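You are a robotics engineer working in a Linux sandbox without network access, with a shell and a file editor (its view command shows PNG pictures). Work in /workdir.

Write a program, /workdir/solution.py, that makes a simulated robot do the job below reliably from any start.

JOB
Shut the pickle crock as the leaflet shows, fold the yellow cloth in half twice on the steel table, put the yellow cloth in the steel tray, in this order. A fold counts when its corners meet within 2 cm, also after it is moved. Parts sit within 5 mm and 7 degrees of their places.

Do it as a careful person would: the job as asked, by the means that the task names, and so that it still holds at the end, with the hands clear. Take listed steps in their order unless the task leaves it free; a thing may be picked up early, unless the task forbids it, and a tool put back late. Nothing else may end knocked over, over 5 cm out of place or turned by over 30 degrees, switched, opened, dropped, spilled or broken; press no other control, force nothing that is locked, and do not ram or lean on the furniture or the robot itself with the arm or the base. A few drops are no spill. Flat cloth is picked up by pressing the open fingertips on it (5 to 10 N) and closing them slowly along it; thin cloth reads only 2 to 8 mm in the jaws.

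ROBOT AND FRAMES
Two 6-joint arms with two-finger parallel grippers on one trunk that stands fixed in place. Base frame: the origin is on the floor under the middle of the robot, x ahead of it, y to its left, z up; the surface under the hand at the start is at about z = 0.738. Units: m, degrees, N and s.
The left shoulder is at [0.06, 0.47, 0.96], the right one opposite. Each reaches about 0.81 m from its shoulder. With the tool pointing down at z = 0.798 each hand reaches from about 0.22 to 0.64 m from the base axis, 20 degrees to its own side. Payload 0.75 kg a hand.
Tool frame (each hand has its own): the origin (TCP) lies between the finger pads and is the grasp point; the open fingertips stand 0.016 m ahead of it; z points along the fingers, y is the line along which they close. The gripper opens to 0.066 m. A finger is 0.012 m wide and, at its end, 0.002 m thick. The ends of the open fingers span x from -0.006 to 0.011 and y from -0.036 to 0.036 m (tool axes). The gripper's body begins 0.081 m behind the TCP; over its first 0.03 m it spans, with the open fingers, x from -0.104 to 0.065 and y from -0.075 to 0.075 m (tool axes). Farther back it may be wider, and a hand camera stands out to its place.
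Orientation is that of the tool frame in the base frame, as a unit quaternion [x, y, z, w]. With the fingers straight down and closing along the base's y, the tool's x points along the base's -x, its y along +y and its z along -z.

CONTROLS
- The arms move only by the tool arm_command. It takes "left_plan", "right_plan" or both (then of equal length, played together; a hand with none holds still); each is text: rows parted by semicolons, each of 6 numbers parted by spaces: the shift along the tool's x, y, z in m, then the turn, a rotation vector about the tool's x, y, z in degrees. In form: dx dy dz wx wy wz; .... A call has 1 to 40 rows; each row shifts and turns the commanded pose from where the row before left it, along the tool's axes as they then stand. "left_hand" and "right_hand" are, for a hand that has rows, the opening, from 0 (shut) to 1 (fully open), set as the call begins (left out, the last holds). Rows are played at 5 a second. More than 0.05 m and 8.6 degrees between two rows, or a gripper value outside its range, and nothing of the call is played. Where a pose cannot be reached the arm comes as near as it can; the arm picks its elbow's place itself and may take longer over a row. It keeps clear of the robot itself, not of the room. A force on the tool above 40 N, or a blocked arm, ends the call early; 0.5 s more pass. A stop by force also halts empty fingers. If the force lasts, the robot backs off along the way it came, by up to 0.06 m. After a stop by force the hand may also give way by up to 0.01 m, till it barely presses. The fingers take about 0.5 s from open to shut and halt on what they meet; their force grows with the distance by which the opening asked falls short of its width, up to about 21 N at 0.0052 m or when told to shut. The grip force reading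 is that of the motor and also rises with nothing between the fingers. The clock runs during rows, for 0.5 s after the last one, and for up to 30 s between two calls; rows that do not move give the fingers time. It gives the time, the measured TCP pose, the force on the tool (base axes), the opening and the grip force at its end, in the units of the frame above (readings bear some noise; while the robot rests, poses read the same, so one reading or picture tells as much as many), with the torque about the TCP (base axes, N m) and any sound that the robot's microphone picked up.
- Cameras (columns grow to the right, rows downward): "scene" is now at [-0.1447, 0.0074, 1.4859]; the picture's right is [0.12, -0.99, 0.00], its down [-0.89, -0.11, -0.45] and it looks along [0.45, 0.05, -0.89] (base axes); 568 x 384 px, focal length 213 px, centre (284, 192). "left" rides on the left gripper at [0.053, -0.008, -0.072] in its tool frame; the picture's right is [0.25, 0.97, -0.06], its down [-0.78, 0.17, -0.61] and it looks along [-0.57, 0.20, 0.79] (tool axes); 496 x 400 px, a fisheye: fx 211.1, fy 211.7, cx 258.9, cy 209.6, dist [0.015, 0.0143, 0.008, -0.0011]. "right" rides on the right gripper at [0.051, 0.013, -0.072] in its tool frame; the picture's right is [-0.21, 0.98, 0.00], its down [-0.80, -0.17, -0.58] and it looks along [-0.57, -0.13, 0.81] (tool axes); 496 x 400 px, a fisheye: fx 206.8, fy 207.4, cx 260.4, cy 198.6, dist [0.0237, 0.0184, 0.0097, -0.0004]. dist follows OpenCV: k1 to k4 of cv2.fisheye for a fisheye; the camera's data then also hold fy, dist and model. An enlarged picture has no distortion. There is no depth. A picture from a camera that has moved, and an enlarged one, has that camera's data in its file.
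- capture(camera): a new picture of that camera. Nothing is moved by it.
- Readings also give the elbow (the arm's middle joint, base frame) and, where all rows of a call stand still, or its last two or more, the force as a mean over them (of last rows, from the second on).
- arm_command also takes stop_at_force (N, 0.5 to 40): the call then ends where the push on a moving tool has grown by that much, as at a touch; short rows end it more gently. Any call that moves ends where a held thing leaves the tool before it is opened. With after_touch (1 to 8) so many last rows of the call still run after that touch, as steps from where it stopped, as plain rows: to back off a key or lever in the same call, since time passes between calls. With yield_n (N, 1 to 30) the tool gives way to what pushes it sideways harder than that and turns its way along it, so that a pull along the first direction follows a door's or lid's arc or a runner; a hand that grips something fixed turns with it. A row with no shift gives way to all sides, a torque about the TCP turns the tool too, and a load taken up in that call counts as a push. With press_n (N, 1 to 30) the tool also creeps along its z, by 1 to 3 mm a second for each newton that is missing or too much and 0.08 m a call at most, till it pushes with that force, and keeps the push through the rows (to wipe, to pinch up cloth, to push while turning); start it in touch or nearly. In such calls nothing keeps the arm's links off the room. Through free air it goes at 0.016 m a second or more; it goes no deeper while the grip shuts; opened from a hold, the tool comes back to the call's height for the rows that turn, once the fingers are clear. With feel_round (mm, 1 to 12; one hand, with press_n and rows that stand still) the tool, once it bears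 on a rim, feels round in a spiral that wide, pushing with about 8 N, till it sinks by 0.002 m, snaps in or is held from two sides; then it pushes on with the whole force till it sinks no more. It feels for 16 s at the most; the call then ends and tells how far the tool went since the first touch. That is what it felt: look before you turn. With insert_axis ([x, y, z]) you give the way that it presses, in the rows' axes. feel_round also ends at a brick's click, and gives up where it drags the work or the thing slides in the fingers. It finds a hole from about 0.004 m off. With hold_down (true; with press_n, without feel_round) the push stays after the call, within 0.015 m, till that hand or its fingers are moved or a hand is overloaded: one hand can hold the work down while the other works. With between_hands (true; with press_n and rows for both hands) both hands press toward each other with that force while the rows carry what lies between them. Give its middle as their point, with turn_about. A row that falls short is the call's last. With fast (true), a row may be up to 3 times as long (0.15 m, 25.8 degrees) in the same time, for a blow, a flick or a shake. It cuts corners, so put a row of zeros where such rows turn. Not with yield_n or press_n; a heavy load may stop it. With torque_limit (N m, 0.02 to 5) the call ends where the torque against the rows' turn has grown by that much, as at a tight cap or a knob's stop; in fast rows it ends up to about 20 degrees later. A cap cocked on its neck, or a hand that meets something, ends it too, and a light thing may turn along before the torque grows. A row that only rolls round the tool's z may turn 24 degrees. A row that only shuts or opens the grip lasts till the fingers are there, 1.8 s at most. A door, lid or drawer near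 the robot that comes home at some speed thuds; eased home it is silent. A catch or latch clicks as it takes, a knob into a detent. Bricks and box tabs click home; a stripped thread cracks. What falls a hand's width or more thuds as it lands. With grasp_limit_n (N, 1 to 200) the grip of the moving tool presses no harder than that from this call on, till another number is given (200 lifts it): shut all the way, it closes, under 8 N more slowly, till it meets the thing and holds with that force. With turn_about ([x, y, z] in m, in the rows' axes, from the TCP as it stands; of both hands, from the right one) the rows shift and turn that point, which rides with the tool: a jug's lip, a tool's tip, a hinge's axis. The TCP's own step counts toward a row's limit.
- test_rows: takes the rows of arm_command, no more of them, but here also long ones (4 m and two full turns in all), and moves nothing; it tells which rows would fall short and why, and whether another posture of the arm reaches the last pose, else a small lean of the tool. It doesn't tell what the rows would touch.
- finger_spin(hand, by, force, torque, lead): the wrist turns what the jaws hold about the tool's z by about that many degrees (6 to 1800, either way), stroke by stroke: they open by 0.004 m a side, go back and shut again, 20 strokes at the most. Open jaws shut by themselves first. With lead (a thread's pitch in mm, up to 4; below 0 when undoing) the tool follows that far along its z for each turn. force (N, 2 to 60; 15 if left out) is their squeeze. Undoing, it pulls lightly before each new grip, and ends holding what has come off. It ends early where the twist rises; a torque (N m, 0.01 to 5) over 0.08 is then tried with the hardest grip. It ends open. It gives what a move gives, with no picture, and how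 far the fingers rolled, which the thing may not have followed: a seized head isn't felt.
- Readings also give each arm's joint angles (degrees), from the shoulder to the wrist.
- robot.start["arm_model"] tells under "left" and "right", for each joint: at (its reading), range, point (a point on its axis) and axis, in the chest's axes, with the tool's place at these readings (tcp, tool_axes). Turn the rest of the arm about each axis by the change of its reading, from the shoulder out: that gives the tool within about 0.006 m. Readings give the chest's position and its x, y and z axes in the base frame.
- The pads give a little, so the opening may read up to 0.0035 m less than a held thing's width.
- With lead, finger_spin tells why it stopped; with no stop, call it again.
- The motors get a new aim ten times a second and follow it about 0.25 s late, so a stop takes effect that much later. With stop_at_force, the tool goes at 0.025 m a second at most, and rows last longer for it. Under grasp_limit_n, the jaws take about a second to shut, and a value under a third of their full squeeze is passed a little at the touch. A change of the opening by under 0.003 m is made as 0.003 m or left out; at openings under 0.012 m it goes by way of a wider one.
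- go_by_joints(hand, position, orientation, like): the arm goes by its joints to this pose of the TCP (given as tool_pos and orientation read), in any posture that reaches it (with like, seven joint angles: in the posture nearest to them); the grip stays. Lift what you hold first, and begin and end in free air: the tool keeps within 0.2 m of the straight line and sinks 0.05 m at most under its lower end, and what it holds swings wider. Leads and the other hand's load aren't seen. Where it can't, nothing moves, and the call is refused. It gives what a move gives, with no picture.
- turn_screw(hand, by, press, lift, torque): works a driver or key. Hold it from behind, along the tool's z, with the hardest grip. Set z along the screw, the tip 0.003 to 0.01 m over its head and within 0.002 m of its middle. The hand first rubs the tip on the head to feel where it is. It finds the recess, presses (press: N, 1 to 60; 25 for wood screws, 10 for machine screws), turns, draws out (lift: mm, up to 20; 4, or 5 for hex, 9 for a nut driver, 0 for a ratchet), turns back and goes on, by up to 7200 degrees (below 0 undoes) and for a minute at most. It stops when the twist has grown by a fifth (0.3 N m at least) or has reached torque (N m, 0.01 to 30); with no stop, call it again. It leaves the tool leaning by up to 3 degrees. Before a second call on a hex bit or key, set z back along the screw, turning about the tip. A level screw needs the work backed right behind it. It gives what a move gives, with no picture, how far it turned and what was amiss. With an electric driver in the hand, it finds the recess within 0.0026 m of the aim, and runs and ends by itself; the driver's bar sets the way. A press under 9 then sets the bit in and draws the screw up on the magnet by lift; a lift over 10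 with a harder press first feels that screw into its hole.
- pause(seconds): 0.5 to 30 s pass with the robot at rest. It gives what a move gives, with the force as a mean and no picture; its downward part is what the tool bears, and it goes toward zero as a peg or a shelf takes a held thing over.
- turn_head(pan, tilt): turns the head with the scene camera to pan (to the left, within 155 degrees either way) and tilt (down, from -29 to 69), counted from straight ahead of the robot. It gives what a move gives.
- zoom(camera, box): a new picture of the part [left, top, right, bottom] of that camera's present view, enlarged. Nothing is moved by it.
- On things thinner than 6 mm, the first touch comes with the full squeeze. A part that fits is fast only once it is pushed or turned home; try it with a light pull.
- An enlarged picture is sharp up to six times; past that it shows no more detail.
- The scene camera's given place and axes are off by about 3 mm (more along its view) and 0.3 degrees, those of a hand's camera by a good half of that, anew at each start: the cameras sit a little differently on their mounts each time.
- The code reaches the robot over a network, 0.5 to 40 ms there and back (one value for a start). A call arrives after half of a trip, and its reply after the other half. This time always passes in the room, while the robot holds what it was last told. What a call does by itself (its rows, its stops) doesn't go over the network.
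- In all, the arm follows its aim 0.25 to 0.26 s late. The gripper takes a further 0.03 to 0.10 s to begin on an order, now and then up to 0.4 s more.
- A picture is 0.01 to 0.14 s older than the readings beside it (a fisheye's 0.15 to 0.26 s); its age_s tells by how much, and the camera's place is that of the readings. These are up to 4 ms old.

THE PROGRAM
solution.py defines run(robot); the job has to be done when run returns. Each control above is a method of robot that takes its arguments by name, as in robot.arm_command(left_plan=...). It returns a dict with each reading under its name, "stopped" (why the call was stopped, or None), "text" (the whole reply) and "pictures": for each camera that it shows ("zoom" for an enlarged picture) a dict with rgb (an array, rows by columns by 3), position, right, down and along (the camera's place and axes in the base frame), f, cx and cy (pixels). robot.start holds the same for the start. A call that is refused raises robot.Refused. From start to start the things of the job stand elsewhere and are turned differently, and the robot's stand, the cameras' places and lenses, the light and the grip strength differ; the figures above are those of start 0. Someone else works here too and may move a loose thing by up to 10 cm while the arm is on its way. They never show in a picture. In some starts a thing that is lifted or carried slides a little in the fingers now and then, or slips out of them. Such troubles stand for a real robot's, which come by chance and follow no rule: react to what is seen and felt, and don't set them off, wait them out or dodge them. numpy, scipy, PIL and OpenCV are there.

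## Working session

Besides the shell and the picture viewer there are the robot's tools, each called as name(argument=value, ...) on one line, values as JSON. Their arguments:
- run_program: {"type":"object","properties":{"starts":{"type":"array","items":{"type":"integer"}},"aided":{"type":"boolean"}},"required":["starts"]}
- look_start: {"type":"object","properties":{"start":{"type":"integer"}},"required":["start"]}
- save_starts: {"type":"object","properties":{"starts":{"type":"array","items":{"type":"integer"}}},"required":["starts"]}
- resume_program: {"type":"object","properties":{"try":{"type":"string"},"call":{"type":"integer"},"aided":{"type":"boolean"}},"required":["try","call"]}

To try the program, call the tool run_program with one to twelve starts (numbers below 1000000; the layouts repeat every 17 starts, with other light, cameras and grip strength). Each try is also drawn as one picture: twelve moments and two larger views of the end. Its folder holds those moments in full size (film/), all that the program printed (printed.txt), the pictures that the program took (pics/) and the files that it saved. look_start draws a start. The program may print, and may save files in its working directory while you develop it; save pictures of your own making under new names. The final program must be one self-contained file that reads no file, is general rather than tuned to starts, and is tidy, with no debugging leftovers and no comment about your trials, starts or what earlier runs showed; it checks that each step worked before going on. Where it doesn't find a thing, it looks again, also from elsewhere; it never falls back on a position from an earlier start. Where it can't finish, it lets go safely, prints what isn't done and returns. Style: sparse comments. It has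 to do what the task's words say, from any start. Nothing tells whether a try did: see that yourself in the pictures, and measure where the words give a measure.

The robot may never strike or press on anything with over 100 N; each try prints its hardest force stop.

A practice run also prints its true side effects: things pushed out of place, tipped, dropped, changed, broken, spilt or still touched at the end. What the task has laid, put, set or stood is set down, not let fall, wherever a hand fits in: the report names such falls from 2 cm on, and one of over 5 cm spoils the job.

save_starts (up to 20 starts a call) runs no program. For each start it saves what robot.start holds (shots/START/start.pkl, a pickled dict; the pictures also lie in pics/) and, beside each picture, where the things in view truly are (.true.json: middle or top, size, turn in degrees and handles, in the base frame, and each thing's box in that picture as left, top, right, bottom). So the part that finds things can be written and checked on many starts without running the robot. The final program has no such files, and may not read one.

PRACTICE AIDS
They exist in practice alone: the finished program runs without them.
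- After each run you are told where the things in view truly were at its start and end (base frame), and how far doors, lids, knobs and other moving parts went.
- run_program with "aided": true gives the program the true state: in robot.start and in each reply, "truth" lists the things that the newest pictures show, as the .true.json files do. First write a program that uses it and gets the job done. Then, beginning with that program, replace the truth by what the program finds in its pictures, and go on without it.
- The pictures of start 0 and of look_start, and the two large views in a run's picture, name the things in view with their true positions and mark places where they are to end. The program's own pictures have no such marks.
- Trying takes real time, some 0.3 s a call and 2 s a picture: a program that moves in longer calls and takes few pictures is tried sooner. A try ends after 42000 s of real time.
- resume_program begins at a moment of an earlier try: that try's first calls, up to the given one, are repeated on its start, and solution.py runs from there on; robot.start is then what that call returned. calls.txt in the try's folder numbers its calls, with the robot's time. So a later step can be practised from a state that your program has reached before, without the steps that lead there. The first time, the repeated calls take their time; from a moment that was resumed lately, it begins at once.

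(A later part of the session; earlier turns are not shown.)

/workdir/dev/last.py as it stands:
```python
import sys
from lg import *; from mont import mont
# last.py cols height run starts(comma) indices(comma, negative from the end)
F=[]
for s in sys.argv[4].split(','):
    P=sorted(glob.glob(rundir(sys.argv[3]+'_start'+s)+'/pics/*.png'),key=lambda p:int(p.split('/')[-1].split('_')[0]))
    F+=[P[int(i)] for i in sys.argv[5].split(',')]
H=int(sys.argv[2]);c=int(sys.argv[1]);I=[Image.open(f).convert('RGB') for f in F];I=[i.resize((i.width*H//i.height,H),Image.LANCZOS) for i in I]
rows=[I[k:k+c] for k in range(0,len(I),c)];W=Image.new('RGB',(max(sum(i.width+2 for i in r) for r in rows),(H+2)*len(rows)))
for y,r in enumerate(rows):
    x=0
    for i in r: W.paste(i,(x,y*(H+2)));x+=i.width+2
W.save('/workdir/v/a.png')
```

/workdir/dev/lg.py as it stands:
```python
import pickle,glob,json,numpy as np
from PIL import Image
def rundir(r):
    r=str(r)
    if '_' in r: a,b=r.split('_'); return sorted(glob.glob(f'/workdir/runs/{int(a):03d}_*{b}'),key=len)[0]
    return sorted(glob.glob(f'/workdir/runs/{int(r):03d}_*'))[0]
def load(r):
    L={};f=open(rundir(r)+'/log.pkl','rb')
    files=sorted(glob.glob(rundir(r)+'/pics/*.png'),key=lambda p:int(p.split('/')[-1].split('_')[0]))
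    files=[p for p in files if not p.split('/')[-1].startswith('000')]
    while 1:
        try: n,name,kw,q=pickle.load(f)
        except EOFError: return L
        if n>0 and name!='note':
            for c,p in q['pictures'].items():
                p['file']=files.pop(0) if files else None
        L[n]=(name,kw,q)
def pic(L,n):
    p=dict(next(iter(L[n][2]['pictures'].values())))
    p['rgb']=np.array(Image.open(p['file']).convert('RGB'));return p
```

run_program(starts=[0,3,5,6,10,11,12,14], aided=true)

```text
start 0: the program ran to its end; ended at 198 s after 125 calls; force stops 0; side effects: none; picture: runs/038_start0/film.png
truly, at the start (base frame, m): wooden disc middle [0.398, 0.345, 0.767], turned -89.0 degrees; stone ring middle [0.528, 0.217, 0.755], turned -78.0 degrees; stone ring middle [0.599, 0.233, 0.752], turned -84.0 degrees; crock lid middle [0.32, 0.242, 0.767], turned -89.0 degrees; yellow cloth middle [0.428, -0.04, 0.739], its own corners [[0.29, 0.163, 0.739], [0.27, -0.233, 0.743], [0.568, -0.244, 0.739], [0.584, 0.153, 0.739]], 100% lying open; steel table top [0.585, -0.041, 0.738], turned -89.0 degrees; cloth tray top [0.464, -0.397, 0.742], turned -103.0 degrees; crock work board middle [0.423, 0.291, 0.742], turned -89.0 degrees; pickle crock middle [0.525, 0.335, 0.796], turned -89.0 degrees
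truly, at the end (base frame, m): wooden disc middle [0.398, 0.345, 0.767], turned -89.0 degrees; stone ring middle [0.528, 0.217, 0.755], turned -78.0 degrees; stone ring middle [0.599, 0.233, 0.752], turned -84.0 degrees; crock lid middle [0.32, 0.242, 0.767], turned -89.0 degrees; yellow cloth middle [0.45, -0.383, 0.753], its own corners [[0.357, -0.268, 0.759], [0.385, -0.325, 0.766], [0.401, -0.334, 0.763], [0.32, -0.342, 0.757]], 27% lying open; steel table top [0.585, -0.041, 0.738], turned -89.0 degrees; cloth tray top [0.464, -0.397, 0.742], turned -103.0 degrees; steel tray middle [0.464, -0.397, 0.749], turned -103.0 degrees; pickle crock middle [0.525, 0.335, 0.796], turned -89.0 degrees; crock work board middle [0.423, 0.291, 0.742], turned -89.0 degrees

start 3: the program ran to its end; ended at 294 s after 187 calls; force stops 0; side effects: none; picture: runs/038_start3/film.png
truly, at the start (base frame, m): wooden disc middle [0.399, 0.475, 0.763], turned 176.0 degrees; stone ring middle [0.506, 0.306, 0.751], turned -91.0 degrees; stone ring middle [0.57, 0.29, 0.751], turned -165.0 degrees; crock lid middle [0.355, 0.323, 0.763], turned -85.0 degrees; yellow cloth middle [0.515, 0.042, 0.735], its own corners [[0.351, 0.224, 0.735], [0.387, -0.171, 0.739], [0.683, -0.141, 0.735], [0.644, 0.254, 0.736]], 100% lying open; steel table top [0.637, 0.058, 0.735], turned -85.0 degrees; cloth tray top [0.548, -0.275, 0.739], turned -81.0 degrees; crock work board middle [0.454, 0.379, 0.739], turned -85.0 degrees; pickle crock middle [0.553, 0.429, 0.792], turned -85.0 degrees; steel tray middle [0.548, -0.275, 0.746], turned -81.0 degrees
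truly, at the end (base frame, m): wooden disc middle [0.399, 0.475, 0.763], turned 176.0 degrees; stone ring middle [0.506, 0.306, 0.751], turned -91.0 degrees; stone ring middle [0.57, 0.29, 0.751], turned -165.0 degrees; crock lid middle [0.355, 0.323, 0.763], turned -85.0 degrees; yellow cloth middle [0.534, -0.254, 0.743], its own corners [[0.437, -0.19, 0.74], [0.435, -0.215, 0.749], [0.434, -0.216, 0.747], [0.419, -0.218, 0.739]], 26% lying open; steel table top [0.637, 0.058, 0.735], turned -85.0 degrees; cloth tray top [0.548, -0.275, 0.739], turned -81.0 degrees; pickle crock middle [0.553, 0.429, 0.792], turned -85.0 degrees; crock work board middle [0.454, 0.379, 0.739], turned -85.0 degrees

start 5: the program ran to its end; ended at 207 s after 134 calls; force stops 0; side effects: none; picture: runs/038_start5/film.png
truly, at the start (base frame, m): wooden disc middle [0.353, 0.369, 0.775], turned -75.0 degrees; stone ring middle [0.469, 0.216, 0.763], turned -86.0 degrees; stone ring middle [0.568, 0.213, 0.763], turned -21.0 degrees; crock lid middle [0.326, 0.231, 0.775], turned -86.0 degrees; yellow cloth middle [0.465, -0.062, 0.747], its own corners [[0.312, 0.13, 0.747], [0.324, -0.267, 0.751], [0.622, -0.254, 0.747], [0.606, 0.143, 0.748]], 100% lying open; steel table top [0.605, -0.038, 0.746], turned -86.0 degrees; cloth tray top [0.458, -0.4, 0.75], turned -92.0 degrees; crock work board middle [0.426, 0.285, 0.75], turned -86.0 degrees; pickle crock middle [0.526, 0.334, 0.804], turned -86.0 degrees; pickle crock leaflet middle [0.733, -0.114, 0.879], turned -83.0 degrees
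truly, at the end (base frame, m): wooden disc middle [0.353, 0.369, 0.775], turned -75.0 degrees; stone ring middle [0.469, 0.216, 0.763], turned -86.0 degrees; stone ring middle [0.568, 0.213, 0.763], turned -21.0 degrees; crock lid middle [0.326, 0.231, 0.775], turned -86.0 degrees; yellow cloth middle [0.462, -0.388, 0.756], its own corners [[0.37, -0.301, 0.751], [0.384, -0.324, 0.766], [0.394, -0.328, 0.764], [0.365, -0.303, 0.752]], 27% lying open; steel table top [0.605, -0.038, 0.746], turned -86.0 degrees; cloth tray top [0.458, -0.4, 0.75], turned -92.0 degrees; steel tray middle [0.458, -0.4, 0.757], turned -92.0 degrees; pickle crock middle [0.526, 0.334, 0.804], turned -86.0 degrees; crock work board middle [0.426, 0.285, 0.75], turned -86.0 degrees

start 6: the program ran to its end; ended at 201 s after 129 calls; force stops 0; side effects: none; picture: runs/038_start6/film.png
truly, at the start (base frame, m): wooden disc middle [0.354, 0.387, 0.771], turned -78.0 degrees; stone ring middle [0.524, 0.215, 0.76], turned -93.0 degrees; stone ring middle [0.597, 0.224, 0.76], turned -164.0 degrees; crock lid middle [0.369, 0.231, 0.772], turned -84.0 degrees; yellow cloth middle [0.543, -0.055, 0.744], its own corners [[0.38, 0.129, 0.744], [0.412, -0.267, 0.748], [0.709, -0.239, 0.744], [0.676, 0.15, 0.744]], 100% lying open; steel table top [0.655, -0.031, 0.743], turned -84.0 degrees; cloth tray top [0.577, -0.367, 0.747], turned -89.0 degrees; crock work board middle [0.468, 0.287, 0.747], turned -84.0 degrees; pickle crock middle [0.566, 0.339, 0.801], turned -84.0 degrees
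truly, at the end (base frame, m): wooden disc middle [0.354, 0.387, 0.771], turned -78.0 degrees; stone ring middle [0.524, 0.215, 0.76], turned -93.0 degrees; stone ring middle [0.597, 0.224, 0.76], turned -164.0 degrees; crock lid middle [0.369, 0.231, 0.772], turned -84.0 degrees; yellow cloth middle [0.58, -0.343, 0.756], its own corners [[0.509, -0.267, 0.779], [0.521, -0.272, 0.755], [0.515, -0.279, 0.753], [0.491, -0.268, 0.751]], 22% lying open; steel table top [0.655, -0.031, 0.743], turned -84.0 degrees; cloth tray top [0.577, -0.367, 0.747], turned -89.0 degrees; pickle crock middle [0.566, 0.339, 0.801], turned -84.0 degrees; steel tray middle [0.577, -0.367, 0.754], turned -89.0 degrees; crock work board middle [0.468, 0.287, 0.747], turned -84.0 degrees

start 10: the program ran to its end; ended at 205 s after 129 calls; force stops 0; side effects: none; picture: runs/038_start10/film.png
truly, at the start (base frame, m): wooden disc middle [0.352, 0.491, 0.768], turned -148.0 degrees; stone ring middle [0.457, 0.341, 0.756], turned -83.0 degrees; stone ring middle [0.591, 0.335, 0.755], turned -127.0 degrees; crock lid middle [0.313, 0.35, 0.768], turned -83.0 degrees; yellow cloth middle [0.447, 0.067, 0.74], its own corners [[0.281, 0.248, 0.74], [0.319, -0.146, 0.744], [0.615, -0.114, 0.74], [0.574, 0.281, 0.741]], 100% lying open; steel table top [0.603, 0.094, 0.74], turned -83.0 degrees; cloth tray top [0.457, -0.294, 0.743], turned -89.0 degrees; pickle crock middle [0.508, 0.462, 0.797], turned -83.0 degrees; crock work board middle [0.411, 0.408, 0.743], turned -83.0 degrees; steel tray middle [0.457, -0.294, 0.75], turned -89.0 degrees
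truly, at the end (base frame, m): wooden disc middle [0.352, 0.491, 0.768], turned -148.0 degrees; stone ring middle [0.457, 0.341, 0.756], turned -83.0 degrees; stone ring middle [0.591, 0.335, 0.755], turned -127.0 degrees; crock lid middle [0.313, 0.35, 0.768], turned -83.0 degrees; yellow cloth middle [0.447, -0.278, 0.752], its own corners [[0.376, -0.186, 0.774], [0.369, -0.215, 0.757], [0.361, -0.221, 0.75], [0.359, -0.194, 0.762]], 27% lying open; steel table top [0.603, 0.094, 0.74], turned -83.0 degrees; cloth tray top [0.457, -0.294, 0.743], turned -89.0 degrees; pickle crock middle [0.508, 0.462, 0.797], turned -83.0 degrees; crock work board middle [0.411, 0.408, 0.743], turned -83.0 degrees; steel tray middle [0.457, -0.294, 0.75], turned -89.0 degrees

start 11: the program ran to its end; ended at 198 s after 124 calls; force stops 0; side effects: none; picture: runs/038_start11/film.png
truly, at the start (base frame, m): wooden disc middle [0.419, 0.402, 0.776], turned -52.0 degrees; stone ring middle [0.464, 0.201, 0.764], turned -52.0 degrees; stone ring middle [0.698, 0.21, 0.756], turned 47.0 degrees; crock lid middle [0.37, 0.258, 0.776], turned -94.0 degrees; yellow cloth middle [0.448, -0.043, 0.749], its own corners [[0.315, 0.163, 0.749], [0.285, -0.232, 0.752], [0.582, -0.251, 0.749], [0.609, 0.146, 0.749]], 100% lying open; steel table top [0.607, -0.048, 0.748], turned -94.0 degrees; cloth tray top [0.466, -0.378, 0.752], turned -105.0 degrees; steel tray middle [0.466, -0.378, 0.759], turned -105.0 degrees; crock work board middle [0.477, 0.297, 0.752], turned -94.0 degrees
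truly, at the end (base frame, m): wooden disc middle [0.419, 0.402, 0.776], turned -52.0 degrees; stone ring middle [0.464, 0.201, 0.764], turned -52.0 degrees; stone ring middle [0.698, 0.21, 0.756], turned 47.0 degrees; crock lid middle [0.37, 0.258, 0.776], turned -94.0 degrees; yellow cloth middle [0.452, -0.354, 0.757], its own corners [[0.382, -0.265, 0.753], [0.381, -0.265, 0.762], [0.381, -0.268, 0.759], [0.367, -0.268, 0.754]], 25% lying open; steel table top [0.607, -0.048, 0.748], turned -94.0 degrees; cloth tray top [0.466, -0.378, 0.752], turned -105.0 degrees; steel tray middle [0.466, -0.378, 0.759], turned -105.0 degrees; crock work board middle [0.477, 0.297, 0.752], turned -94.0 degrees; pickle crock middle [0.583, 0.332, 0.805], turned -94.0 degrees

start 12: the program ran to its end; ended at 244 s after 153 calls; force stops 0; side effects: none; picture: runs/038_start12/film.png
truly, at the start (base frame, m): wooden disc middle [0.475, 0.447, 0.778], turned -96.0 degrees; stone ring middle [0.501, 0.3, 0.766], turned -44.0 degrees; stone ring middle [0.732, 0.301, 0.758], turned 173.0 degrees; crock lid middle [0.385, 0.355, 0.778], turned -96.0 degrees; yellow cloth middle [0.446, 0.055, 0.75], its own corners [[0.313, 0.261, 0.75], [0.285, -0.135, 0.754], [0.582, -0.153, 0.75], [0.607, 0.244, 0.751]], 100% lying open; steel table top [0.61, 0.04, 0.75], turned -96.0 degrees; cloth tray top [0.449, -0.284, 0.754], turned -106.0 degrees; crock work board middle [0.493, 0.39, 0.754], turned -96.0 degrees; steel tray middle [0.449, -0.284, 0.761], turned -106.0 degrees; pickle crock middle [0.6, 0.421, 0.807], turned -96.0 degrees
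truly, at the end (base frame, m): wooden disc middle [0.475, 0.447, 0.778], turned -96.0 degrees; stone ring middle [0.501, 0.3, 0.766], turned -44.0 degrees; stone ring middle [0.732, 0.301, 0.758], turned 173.0 degrees; crock lid middle [0.385, 0.355, 0.778], turned -96.0 degrees; yellow cloth middle [0.439, -0.26, 0.761], its own corners [[0.369, -0.159, 0.755], [0.382, -0.176, 0.768], [0.381, -0.174, 0.76], [0.346, -0.175, 0.756]], 27% lying open; steel table top [0.61, 0.04, 0.75], turned -96.0 degrees; cloth tray top [0.449, -0.284, 0.754], turned -106.0 degrees; crock work board middle [0.493, 0.39, 0.754], turned -96.0 degrees; pickle crock middle [0.6, 0.421, 0.807], turned -96.0 degrees; steel tray middle [0.449, -0.284, 0.761], turned -106.0 degrees

start 14: the program ran to its end; ended at 146 s after 95 calls; force stops 0; side effects: none; picture: runs/038_start14/film.png
truly, at the start (base frame, m): wooden disc middle [0.376, 0.424, 0.762], turned -57.0 degrees; stone ring middle [0.636, 0.227, 0.742], turned 176.0 degrees; stone ring middle [0.467, 0.24, 0.75], turned 176.0 degrees; crock lid middle [0.315, 0.282, 0.762], turned -93.0 degrees; yellow cloth middle [0.383, -0.01, 0.734], its own corners [[0.251, 0.197, 0.734], [0.22, -0.198, 0.738], [0.517, -0.218, 0.734], [0.545, 0.178, 0.735]], 100% lying open; steel table top [0.558, -0.02, 0.734], turned -93.0 degrees; cloth tray top [0.372, -0.345, 0.737], turned -84.0 degrees; pickle crock middle [0.527, 0.359, 0.791], turned -93.0 degrees; crock work board middle [0.422, 0.323, 0.737], turned -93.0 degrees; steel tray middle [0.372, -0.345, 0.744], turned -84.0 degrees; pickle crock leaflet middle [0.743, -0.065, 0.866], turned -84.0 degrees
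truly, at the end (base frame, m): wooden disc middle [0.376, 0.424, 0.762], turned -57.0 degrees; stone ring middle [0.636, 0.227, 0.742], turned 176.0 degrees; stone ring middle [0.467, 0.24, 0.75], turned 176.0 degrees; crock lid middle [0.315, 0.282, 0.762], turned -93.0 degrees; yellow cloth middle [0.429, -0.008, 0.735], its own corners [[0.622, 0.071, 0.735], [0.239, 0.049, 0.751], [0.239, 0.048, 0.741], [0.624, 0.069, 0.734]], 50% lying open; steel table top [0.558, -0.02, 0.734], turned -93.0 degrees; cloth tray top [0.372, -0.345, 0.737], turned -84.0 degrees; steel tray middle [0.372, -0.345, 0.744], turned -84.0 degrees; crock work board middle [0.422, 0.323, 0.737], turned -93.0 degrees; pickle crock middle [0.527, 0.359, 0.791], turned -93.0 degrees
```

```bash
cd /workdir/dev; EX='calib\|look\|pinched\|rim\|grasp\|slid\|hang 0' ./dd 38 0 3 5 6 10 11 12 14 | tr -s ' ' | sed 's/\[ /[/g' | cut -c1-220; python last.py 4 240 38 0,3,5,6,10,11,12,14 -1
```

```text
== 0
39 pinch left 2.2 right 2.2
50 FOLD1 [7 3] [6 1] [2 8 1 1] 0.51
77 pinch left 3.8 right 12.4
81 pre [0 -6] [3.5 12.4] held [-9 20 5] [6 -9 4]
83 hang T [-9 51 375] [-19 80 14] [3 47 1] [-9 63 385] [-15 73 380] [3.5 12.4]
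85 down T [225 52 135] [-4 87 1] [-3 57 1] [220 61 142] [215 70 136] [3.5 12.4]
87 over T [42 47 26] [-23 83 4] [-48 37 1] [39 58 34] [33 68 31] [3.5 12.4]
89 open T [41 48 25] [-24 84 5] [-43 44 1] [40 64 31] [23 73 29] [39.4 40.5]
93 free T [27 64 113] [-24 84 5] [-43 44 1] [40 64 31] [23 73 28] [39.4 40.5]
96 FOLD2 [-19 -40] [64 -20] [47 -11] [5 28 31 1] 0.28
113 pinch right 10.0
125 TRAY [-19 -80 -2] [58 -54 4] [40 -49 7]
== 3
41 pinch left 2.4 right 2.8
64 pinch left 2.1 right 2.1
75 FOLD1 [6 -6] [6 -2] [2 5 0 0] 0.49
109 pinch left 8.8 right 0.0
112 STOP stopped in row 6 (right hand): the held thing left the tool; the commanded pose is now the measured one
113 pre [-2 -9] [8.8 0. ] held [-8 17 18] [-15 -2 -37]
135 pinch left 3.2 right 3.8
139 pre [1 -7] [3.2 3.5] held [-6 14 -4] [2 -1 5]
141 hang T [-8 53 379] [-13 51 9] [-14 50 9] [-10 64 379] [-12 64 374] [2.8 3.5]
143 down T [224 52 136] [2 46 0] [-17 29 0] [220 65 136] [220 65 130] [2.8 3.5]
145 over T [37 17 27] [1 46 0] [-18 29 0] [33 29 27] [31 29 22] [2.8 3.5]
147 open T [36 17 27] [1 46 0] [-18 29 0] [3 22 17] [17 27 29] [39.9 40.6]
151 free T [21 34 115] [1 46 0] [-18 29 0] [2 24 15] [6 30 17] [39.9 40.6]
154 FOLD2 [-19 -17] [1 -22] [5 -16] [0 17 15 0] 0.26
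175 pinch right 5.3
187 TRAY [-22 -25 -1] [-7 -25 7] [-6 -24 9]
== 5
42 pinch left 4.9 right 2.7
53 FOLD1 [6 4] [2 1] [2 8 1 1] 0.51
83 pinch left 8.7 right 9.1
87 pre [1 -2] [4.2 9.1] held [-14 15 4] [11 -4 4]
89 hang T [-6 49 376] [-9 50 10] [-11 46 7] [-8 61 384] [-20 66 379] [4.2 9.1]
91 down T [226 50 136] [14 49 1] [-12 43 2] [220 60 142] [211 64 134] [4.2 4.9]
93 over T [46 21 25] [14 52 1] [-13 49 7] [42 32 33] [31 36 28] [4.2 4.9]
95 open T [45 21 24] [12 53 1] [-13 50 10] [29 29 29] [20 38 37] [40.3 40.3]
99 free T [34 38 111] [12 53 1] [-15 50 12] [26 30 25] [12 39 27] [40.3 40.3]
102 FOLD2 [-27 -3] [14 -23] [0 -14] [1 27 25 12] 0.27
122 pinch right 6.8
134 TRAY [-5 -2 1] [25 -26 13] [15 -23 15]
== 6
38 pinch left 1.7 right 2.0
49 FOLD1 [3 -3] [5 0] [3 5 1 1] 0.51
83 pinch left 3.1 right 3.7
87 pre [-2 -4] [3.1 3.7] held [-2 19 3] [2 -3 -1]
89 hang T [-9 52 379] [-16 28 48] [-23 6 42] [-9 68 383] [-11 72 382] [2.4 3.7]
91 down T [223 51 137] [37 27 1] [20 3 1] [219 65 141] [218 69 139] [2.4 3.7]
93 over T [72 -8 29] [45 43 1] [23 24 1] [69 7 33] [67 11 32] [2.4 3.7]
95 open T [70 -7 28] [45 43 1] [23 24 1] [49 7 5] [53 12 6] [39.4 39.4]
99 free T [57 9 114] [45 43 1] [23 24 1] [49 7 5] [53 12 6] [39.4 39.4]
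102 FOLD2 [-22 -19] [4 -36] [8 -31] [1 6 5 1] 0.24
117 pinch right 6.8
129 TRAY [-18 -1 -28] [6 -12 -26] [12 -5 -24]
== 10
41 pinch left 2.0 right 2.1
52 FOLD1 [2 2] [5 0] [2 8 1 1] 0.51
80 pinch left 3.0 right 3.4
84 pre [1 -5] [2.9 3.2] held [-7 23 3] [3 -6 -6]
86 hang T [-12 46 374] [-5 45 10] [-8 28 4] [-17 60 371] [-20 66 376] [2.9 3.2]
88 down T [222 48 135] [10 41 1] [-7 25 2] [218 63 133] [214 69 137] [2.9 3.2]
90 over T [44 7 25] [15 52 1] [-4 40 2] [40 24 20] [37 31 27] [2.9 3.2]
92 open T [43 8 24] [15 52 1] [-5 40 2] [10 13 7] [21 23 30] [39.8 40.2]
96 free T [32 25 108] [15 52 1] [-5 40 2] [9 13 6] [16 23 17] [39.8 40.2]
99 FOLD2 [-20 -12] [-6 -39] [1 -29] [1 17 6 2] 0.28
117 pinch right 10.8
129 TRAY [-17 -8 -12] [-15 -35 -24] [-7 -29 -17]
== 11
38 pinch left 4.4 right 4.0
49 FOLD1 [5 4] [3 1] [1 7 1 1] 0.51
77 pinch left 4.4 right 5.2
81 pre [1 -3] [4.2 5. ] held [-6 19 6] [-3 -1 -8]
83 hang T [-7 53 374] [-6 65 12] [-11 60 5] [-15 71 370] [-12 72 379] [4.2 5. ]
85 down T [222 53 133] [-3 69 1] [-16 61 2] [216 70 127] [215 71 136] [4. 4.8]
87 over T [36 45 25] [-2 71 1] [-15 63 2] [32 64 19] [33 65 29] [4. 4.8]
89 open T [35 45 25] [-2 70 1] [-15 63 2] [0 65 8] [17 66 33] [40. 39.8]
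93 free T [21 62 113] [-2 70 1] [-15 63 2] [1 65 7] [-2 67 8] [40. 39.8]
96 FOLD2 [-13 -7] [3 -5] [0 -3] [1 8 7 2] 0.26
112 pinch right 4.6
124 TRAY [-14 -7 1] [0 -3 6] [-1 0 9]
== 12
38 pinch left 2.3 right 2.0
49 FOLD1 [-8 -2] [5 -5] [2 8 0 0] 0.51
80 pinch left 7.5 right 9.9
84 pre [-5 -5] [1.7 8.7] held [-8 19 4] [-17 -14 -32]
103 pinch left 8.7 right 11.3
107 pre [1 -1] [7. 11.] held [-12 23 13] [2 1 -13]
109 hang T [-12 52 373] [-25 87 11] [-24 82 5] [-21 76 373] [-23 76 387] [6.7 11. ]
111 down T [221 53 132] [-5 83 1] [-23 63 1] [211 76 128] [204 76 140] [6.1 10.4]
113 over T [30 51 24] [-26 74 1] [-41 51 1] [18 73 20] [17 74 36] [6.1 10.7]
115 open T [29 52 22] [-25 74 1] [-41 51 1] [-4 68 9] [0 72 31] [40. 39.7]
119 free T [16 67 113] [-25 74 1] [-41 51 1] [-5 68 8] [-5 72 19] [40. 39.7]
122 FOLD2 [-16 -23] [20 -6] [20 -2] [1 19 8 1] 0.27
141 pinch right 8.4
153 TRAY [-18 -22 1] [16 -11 5] [17 -13 13]
== 14
43 pinch left 2.0 right 2.2
54 FOLD1 [3 2] [3 -2] [2 5 1 1] 0.51
85 pinch left 2.5 right 6.0
89 pre [-2 -3] [2.5 4.7] held [-9 18 7] [0 -3 -3]
95 STOP ["left hand out of reach, approached as far as the arm can: row 6 (row 6: the arm would meet the robot's body; short by 0.007 m and 0.0 degrees)"]
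95 send:171 < move:190 < settle:215 < press:614 < pinch:635 < main:817 < run:798 Setback('a pose is out of reach')
```

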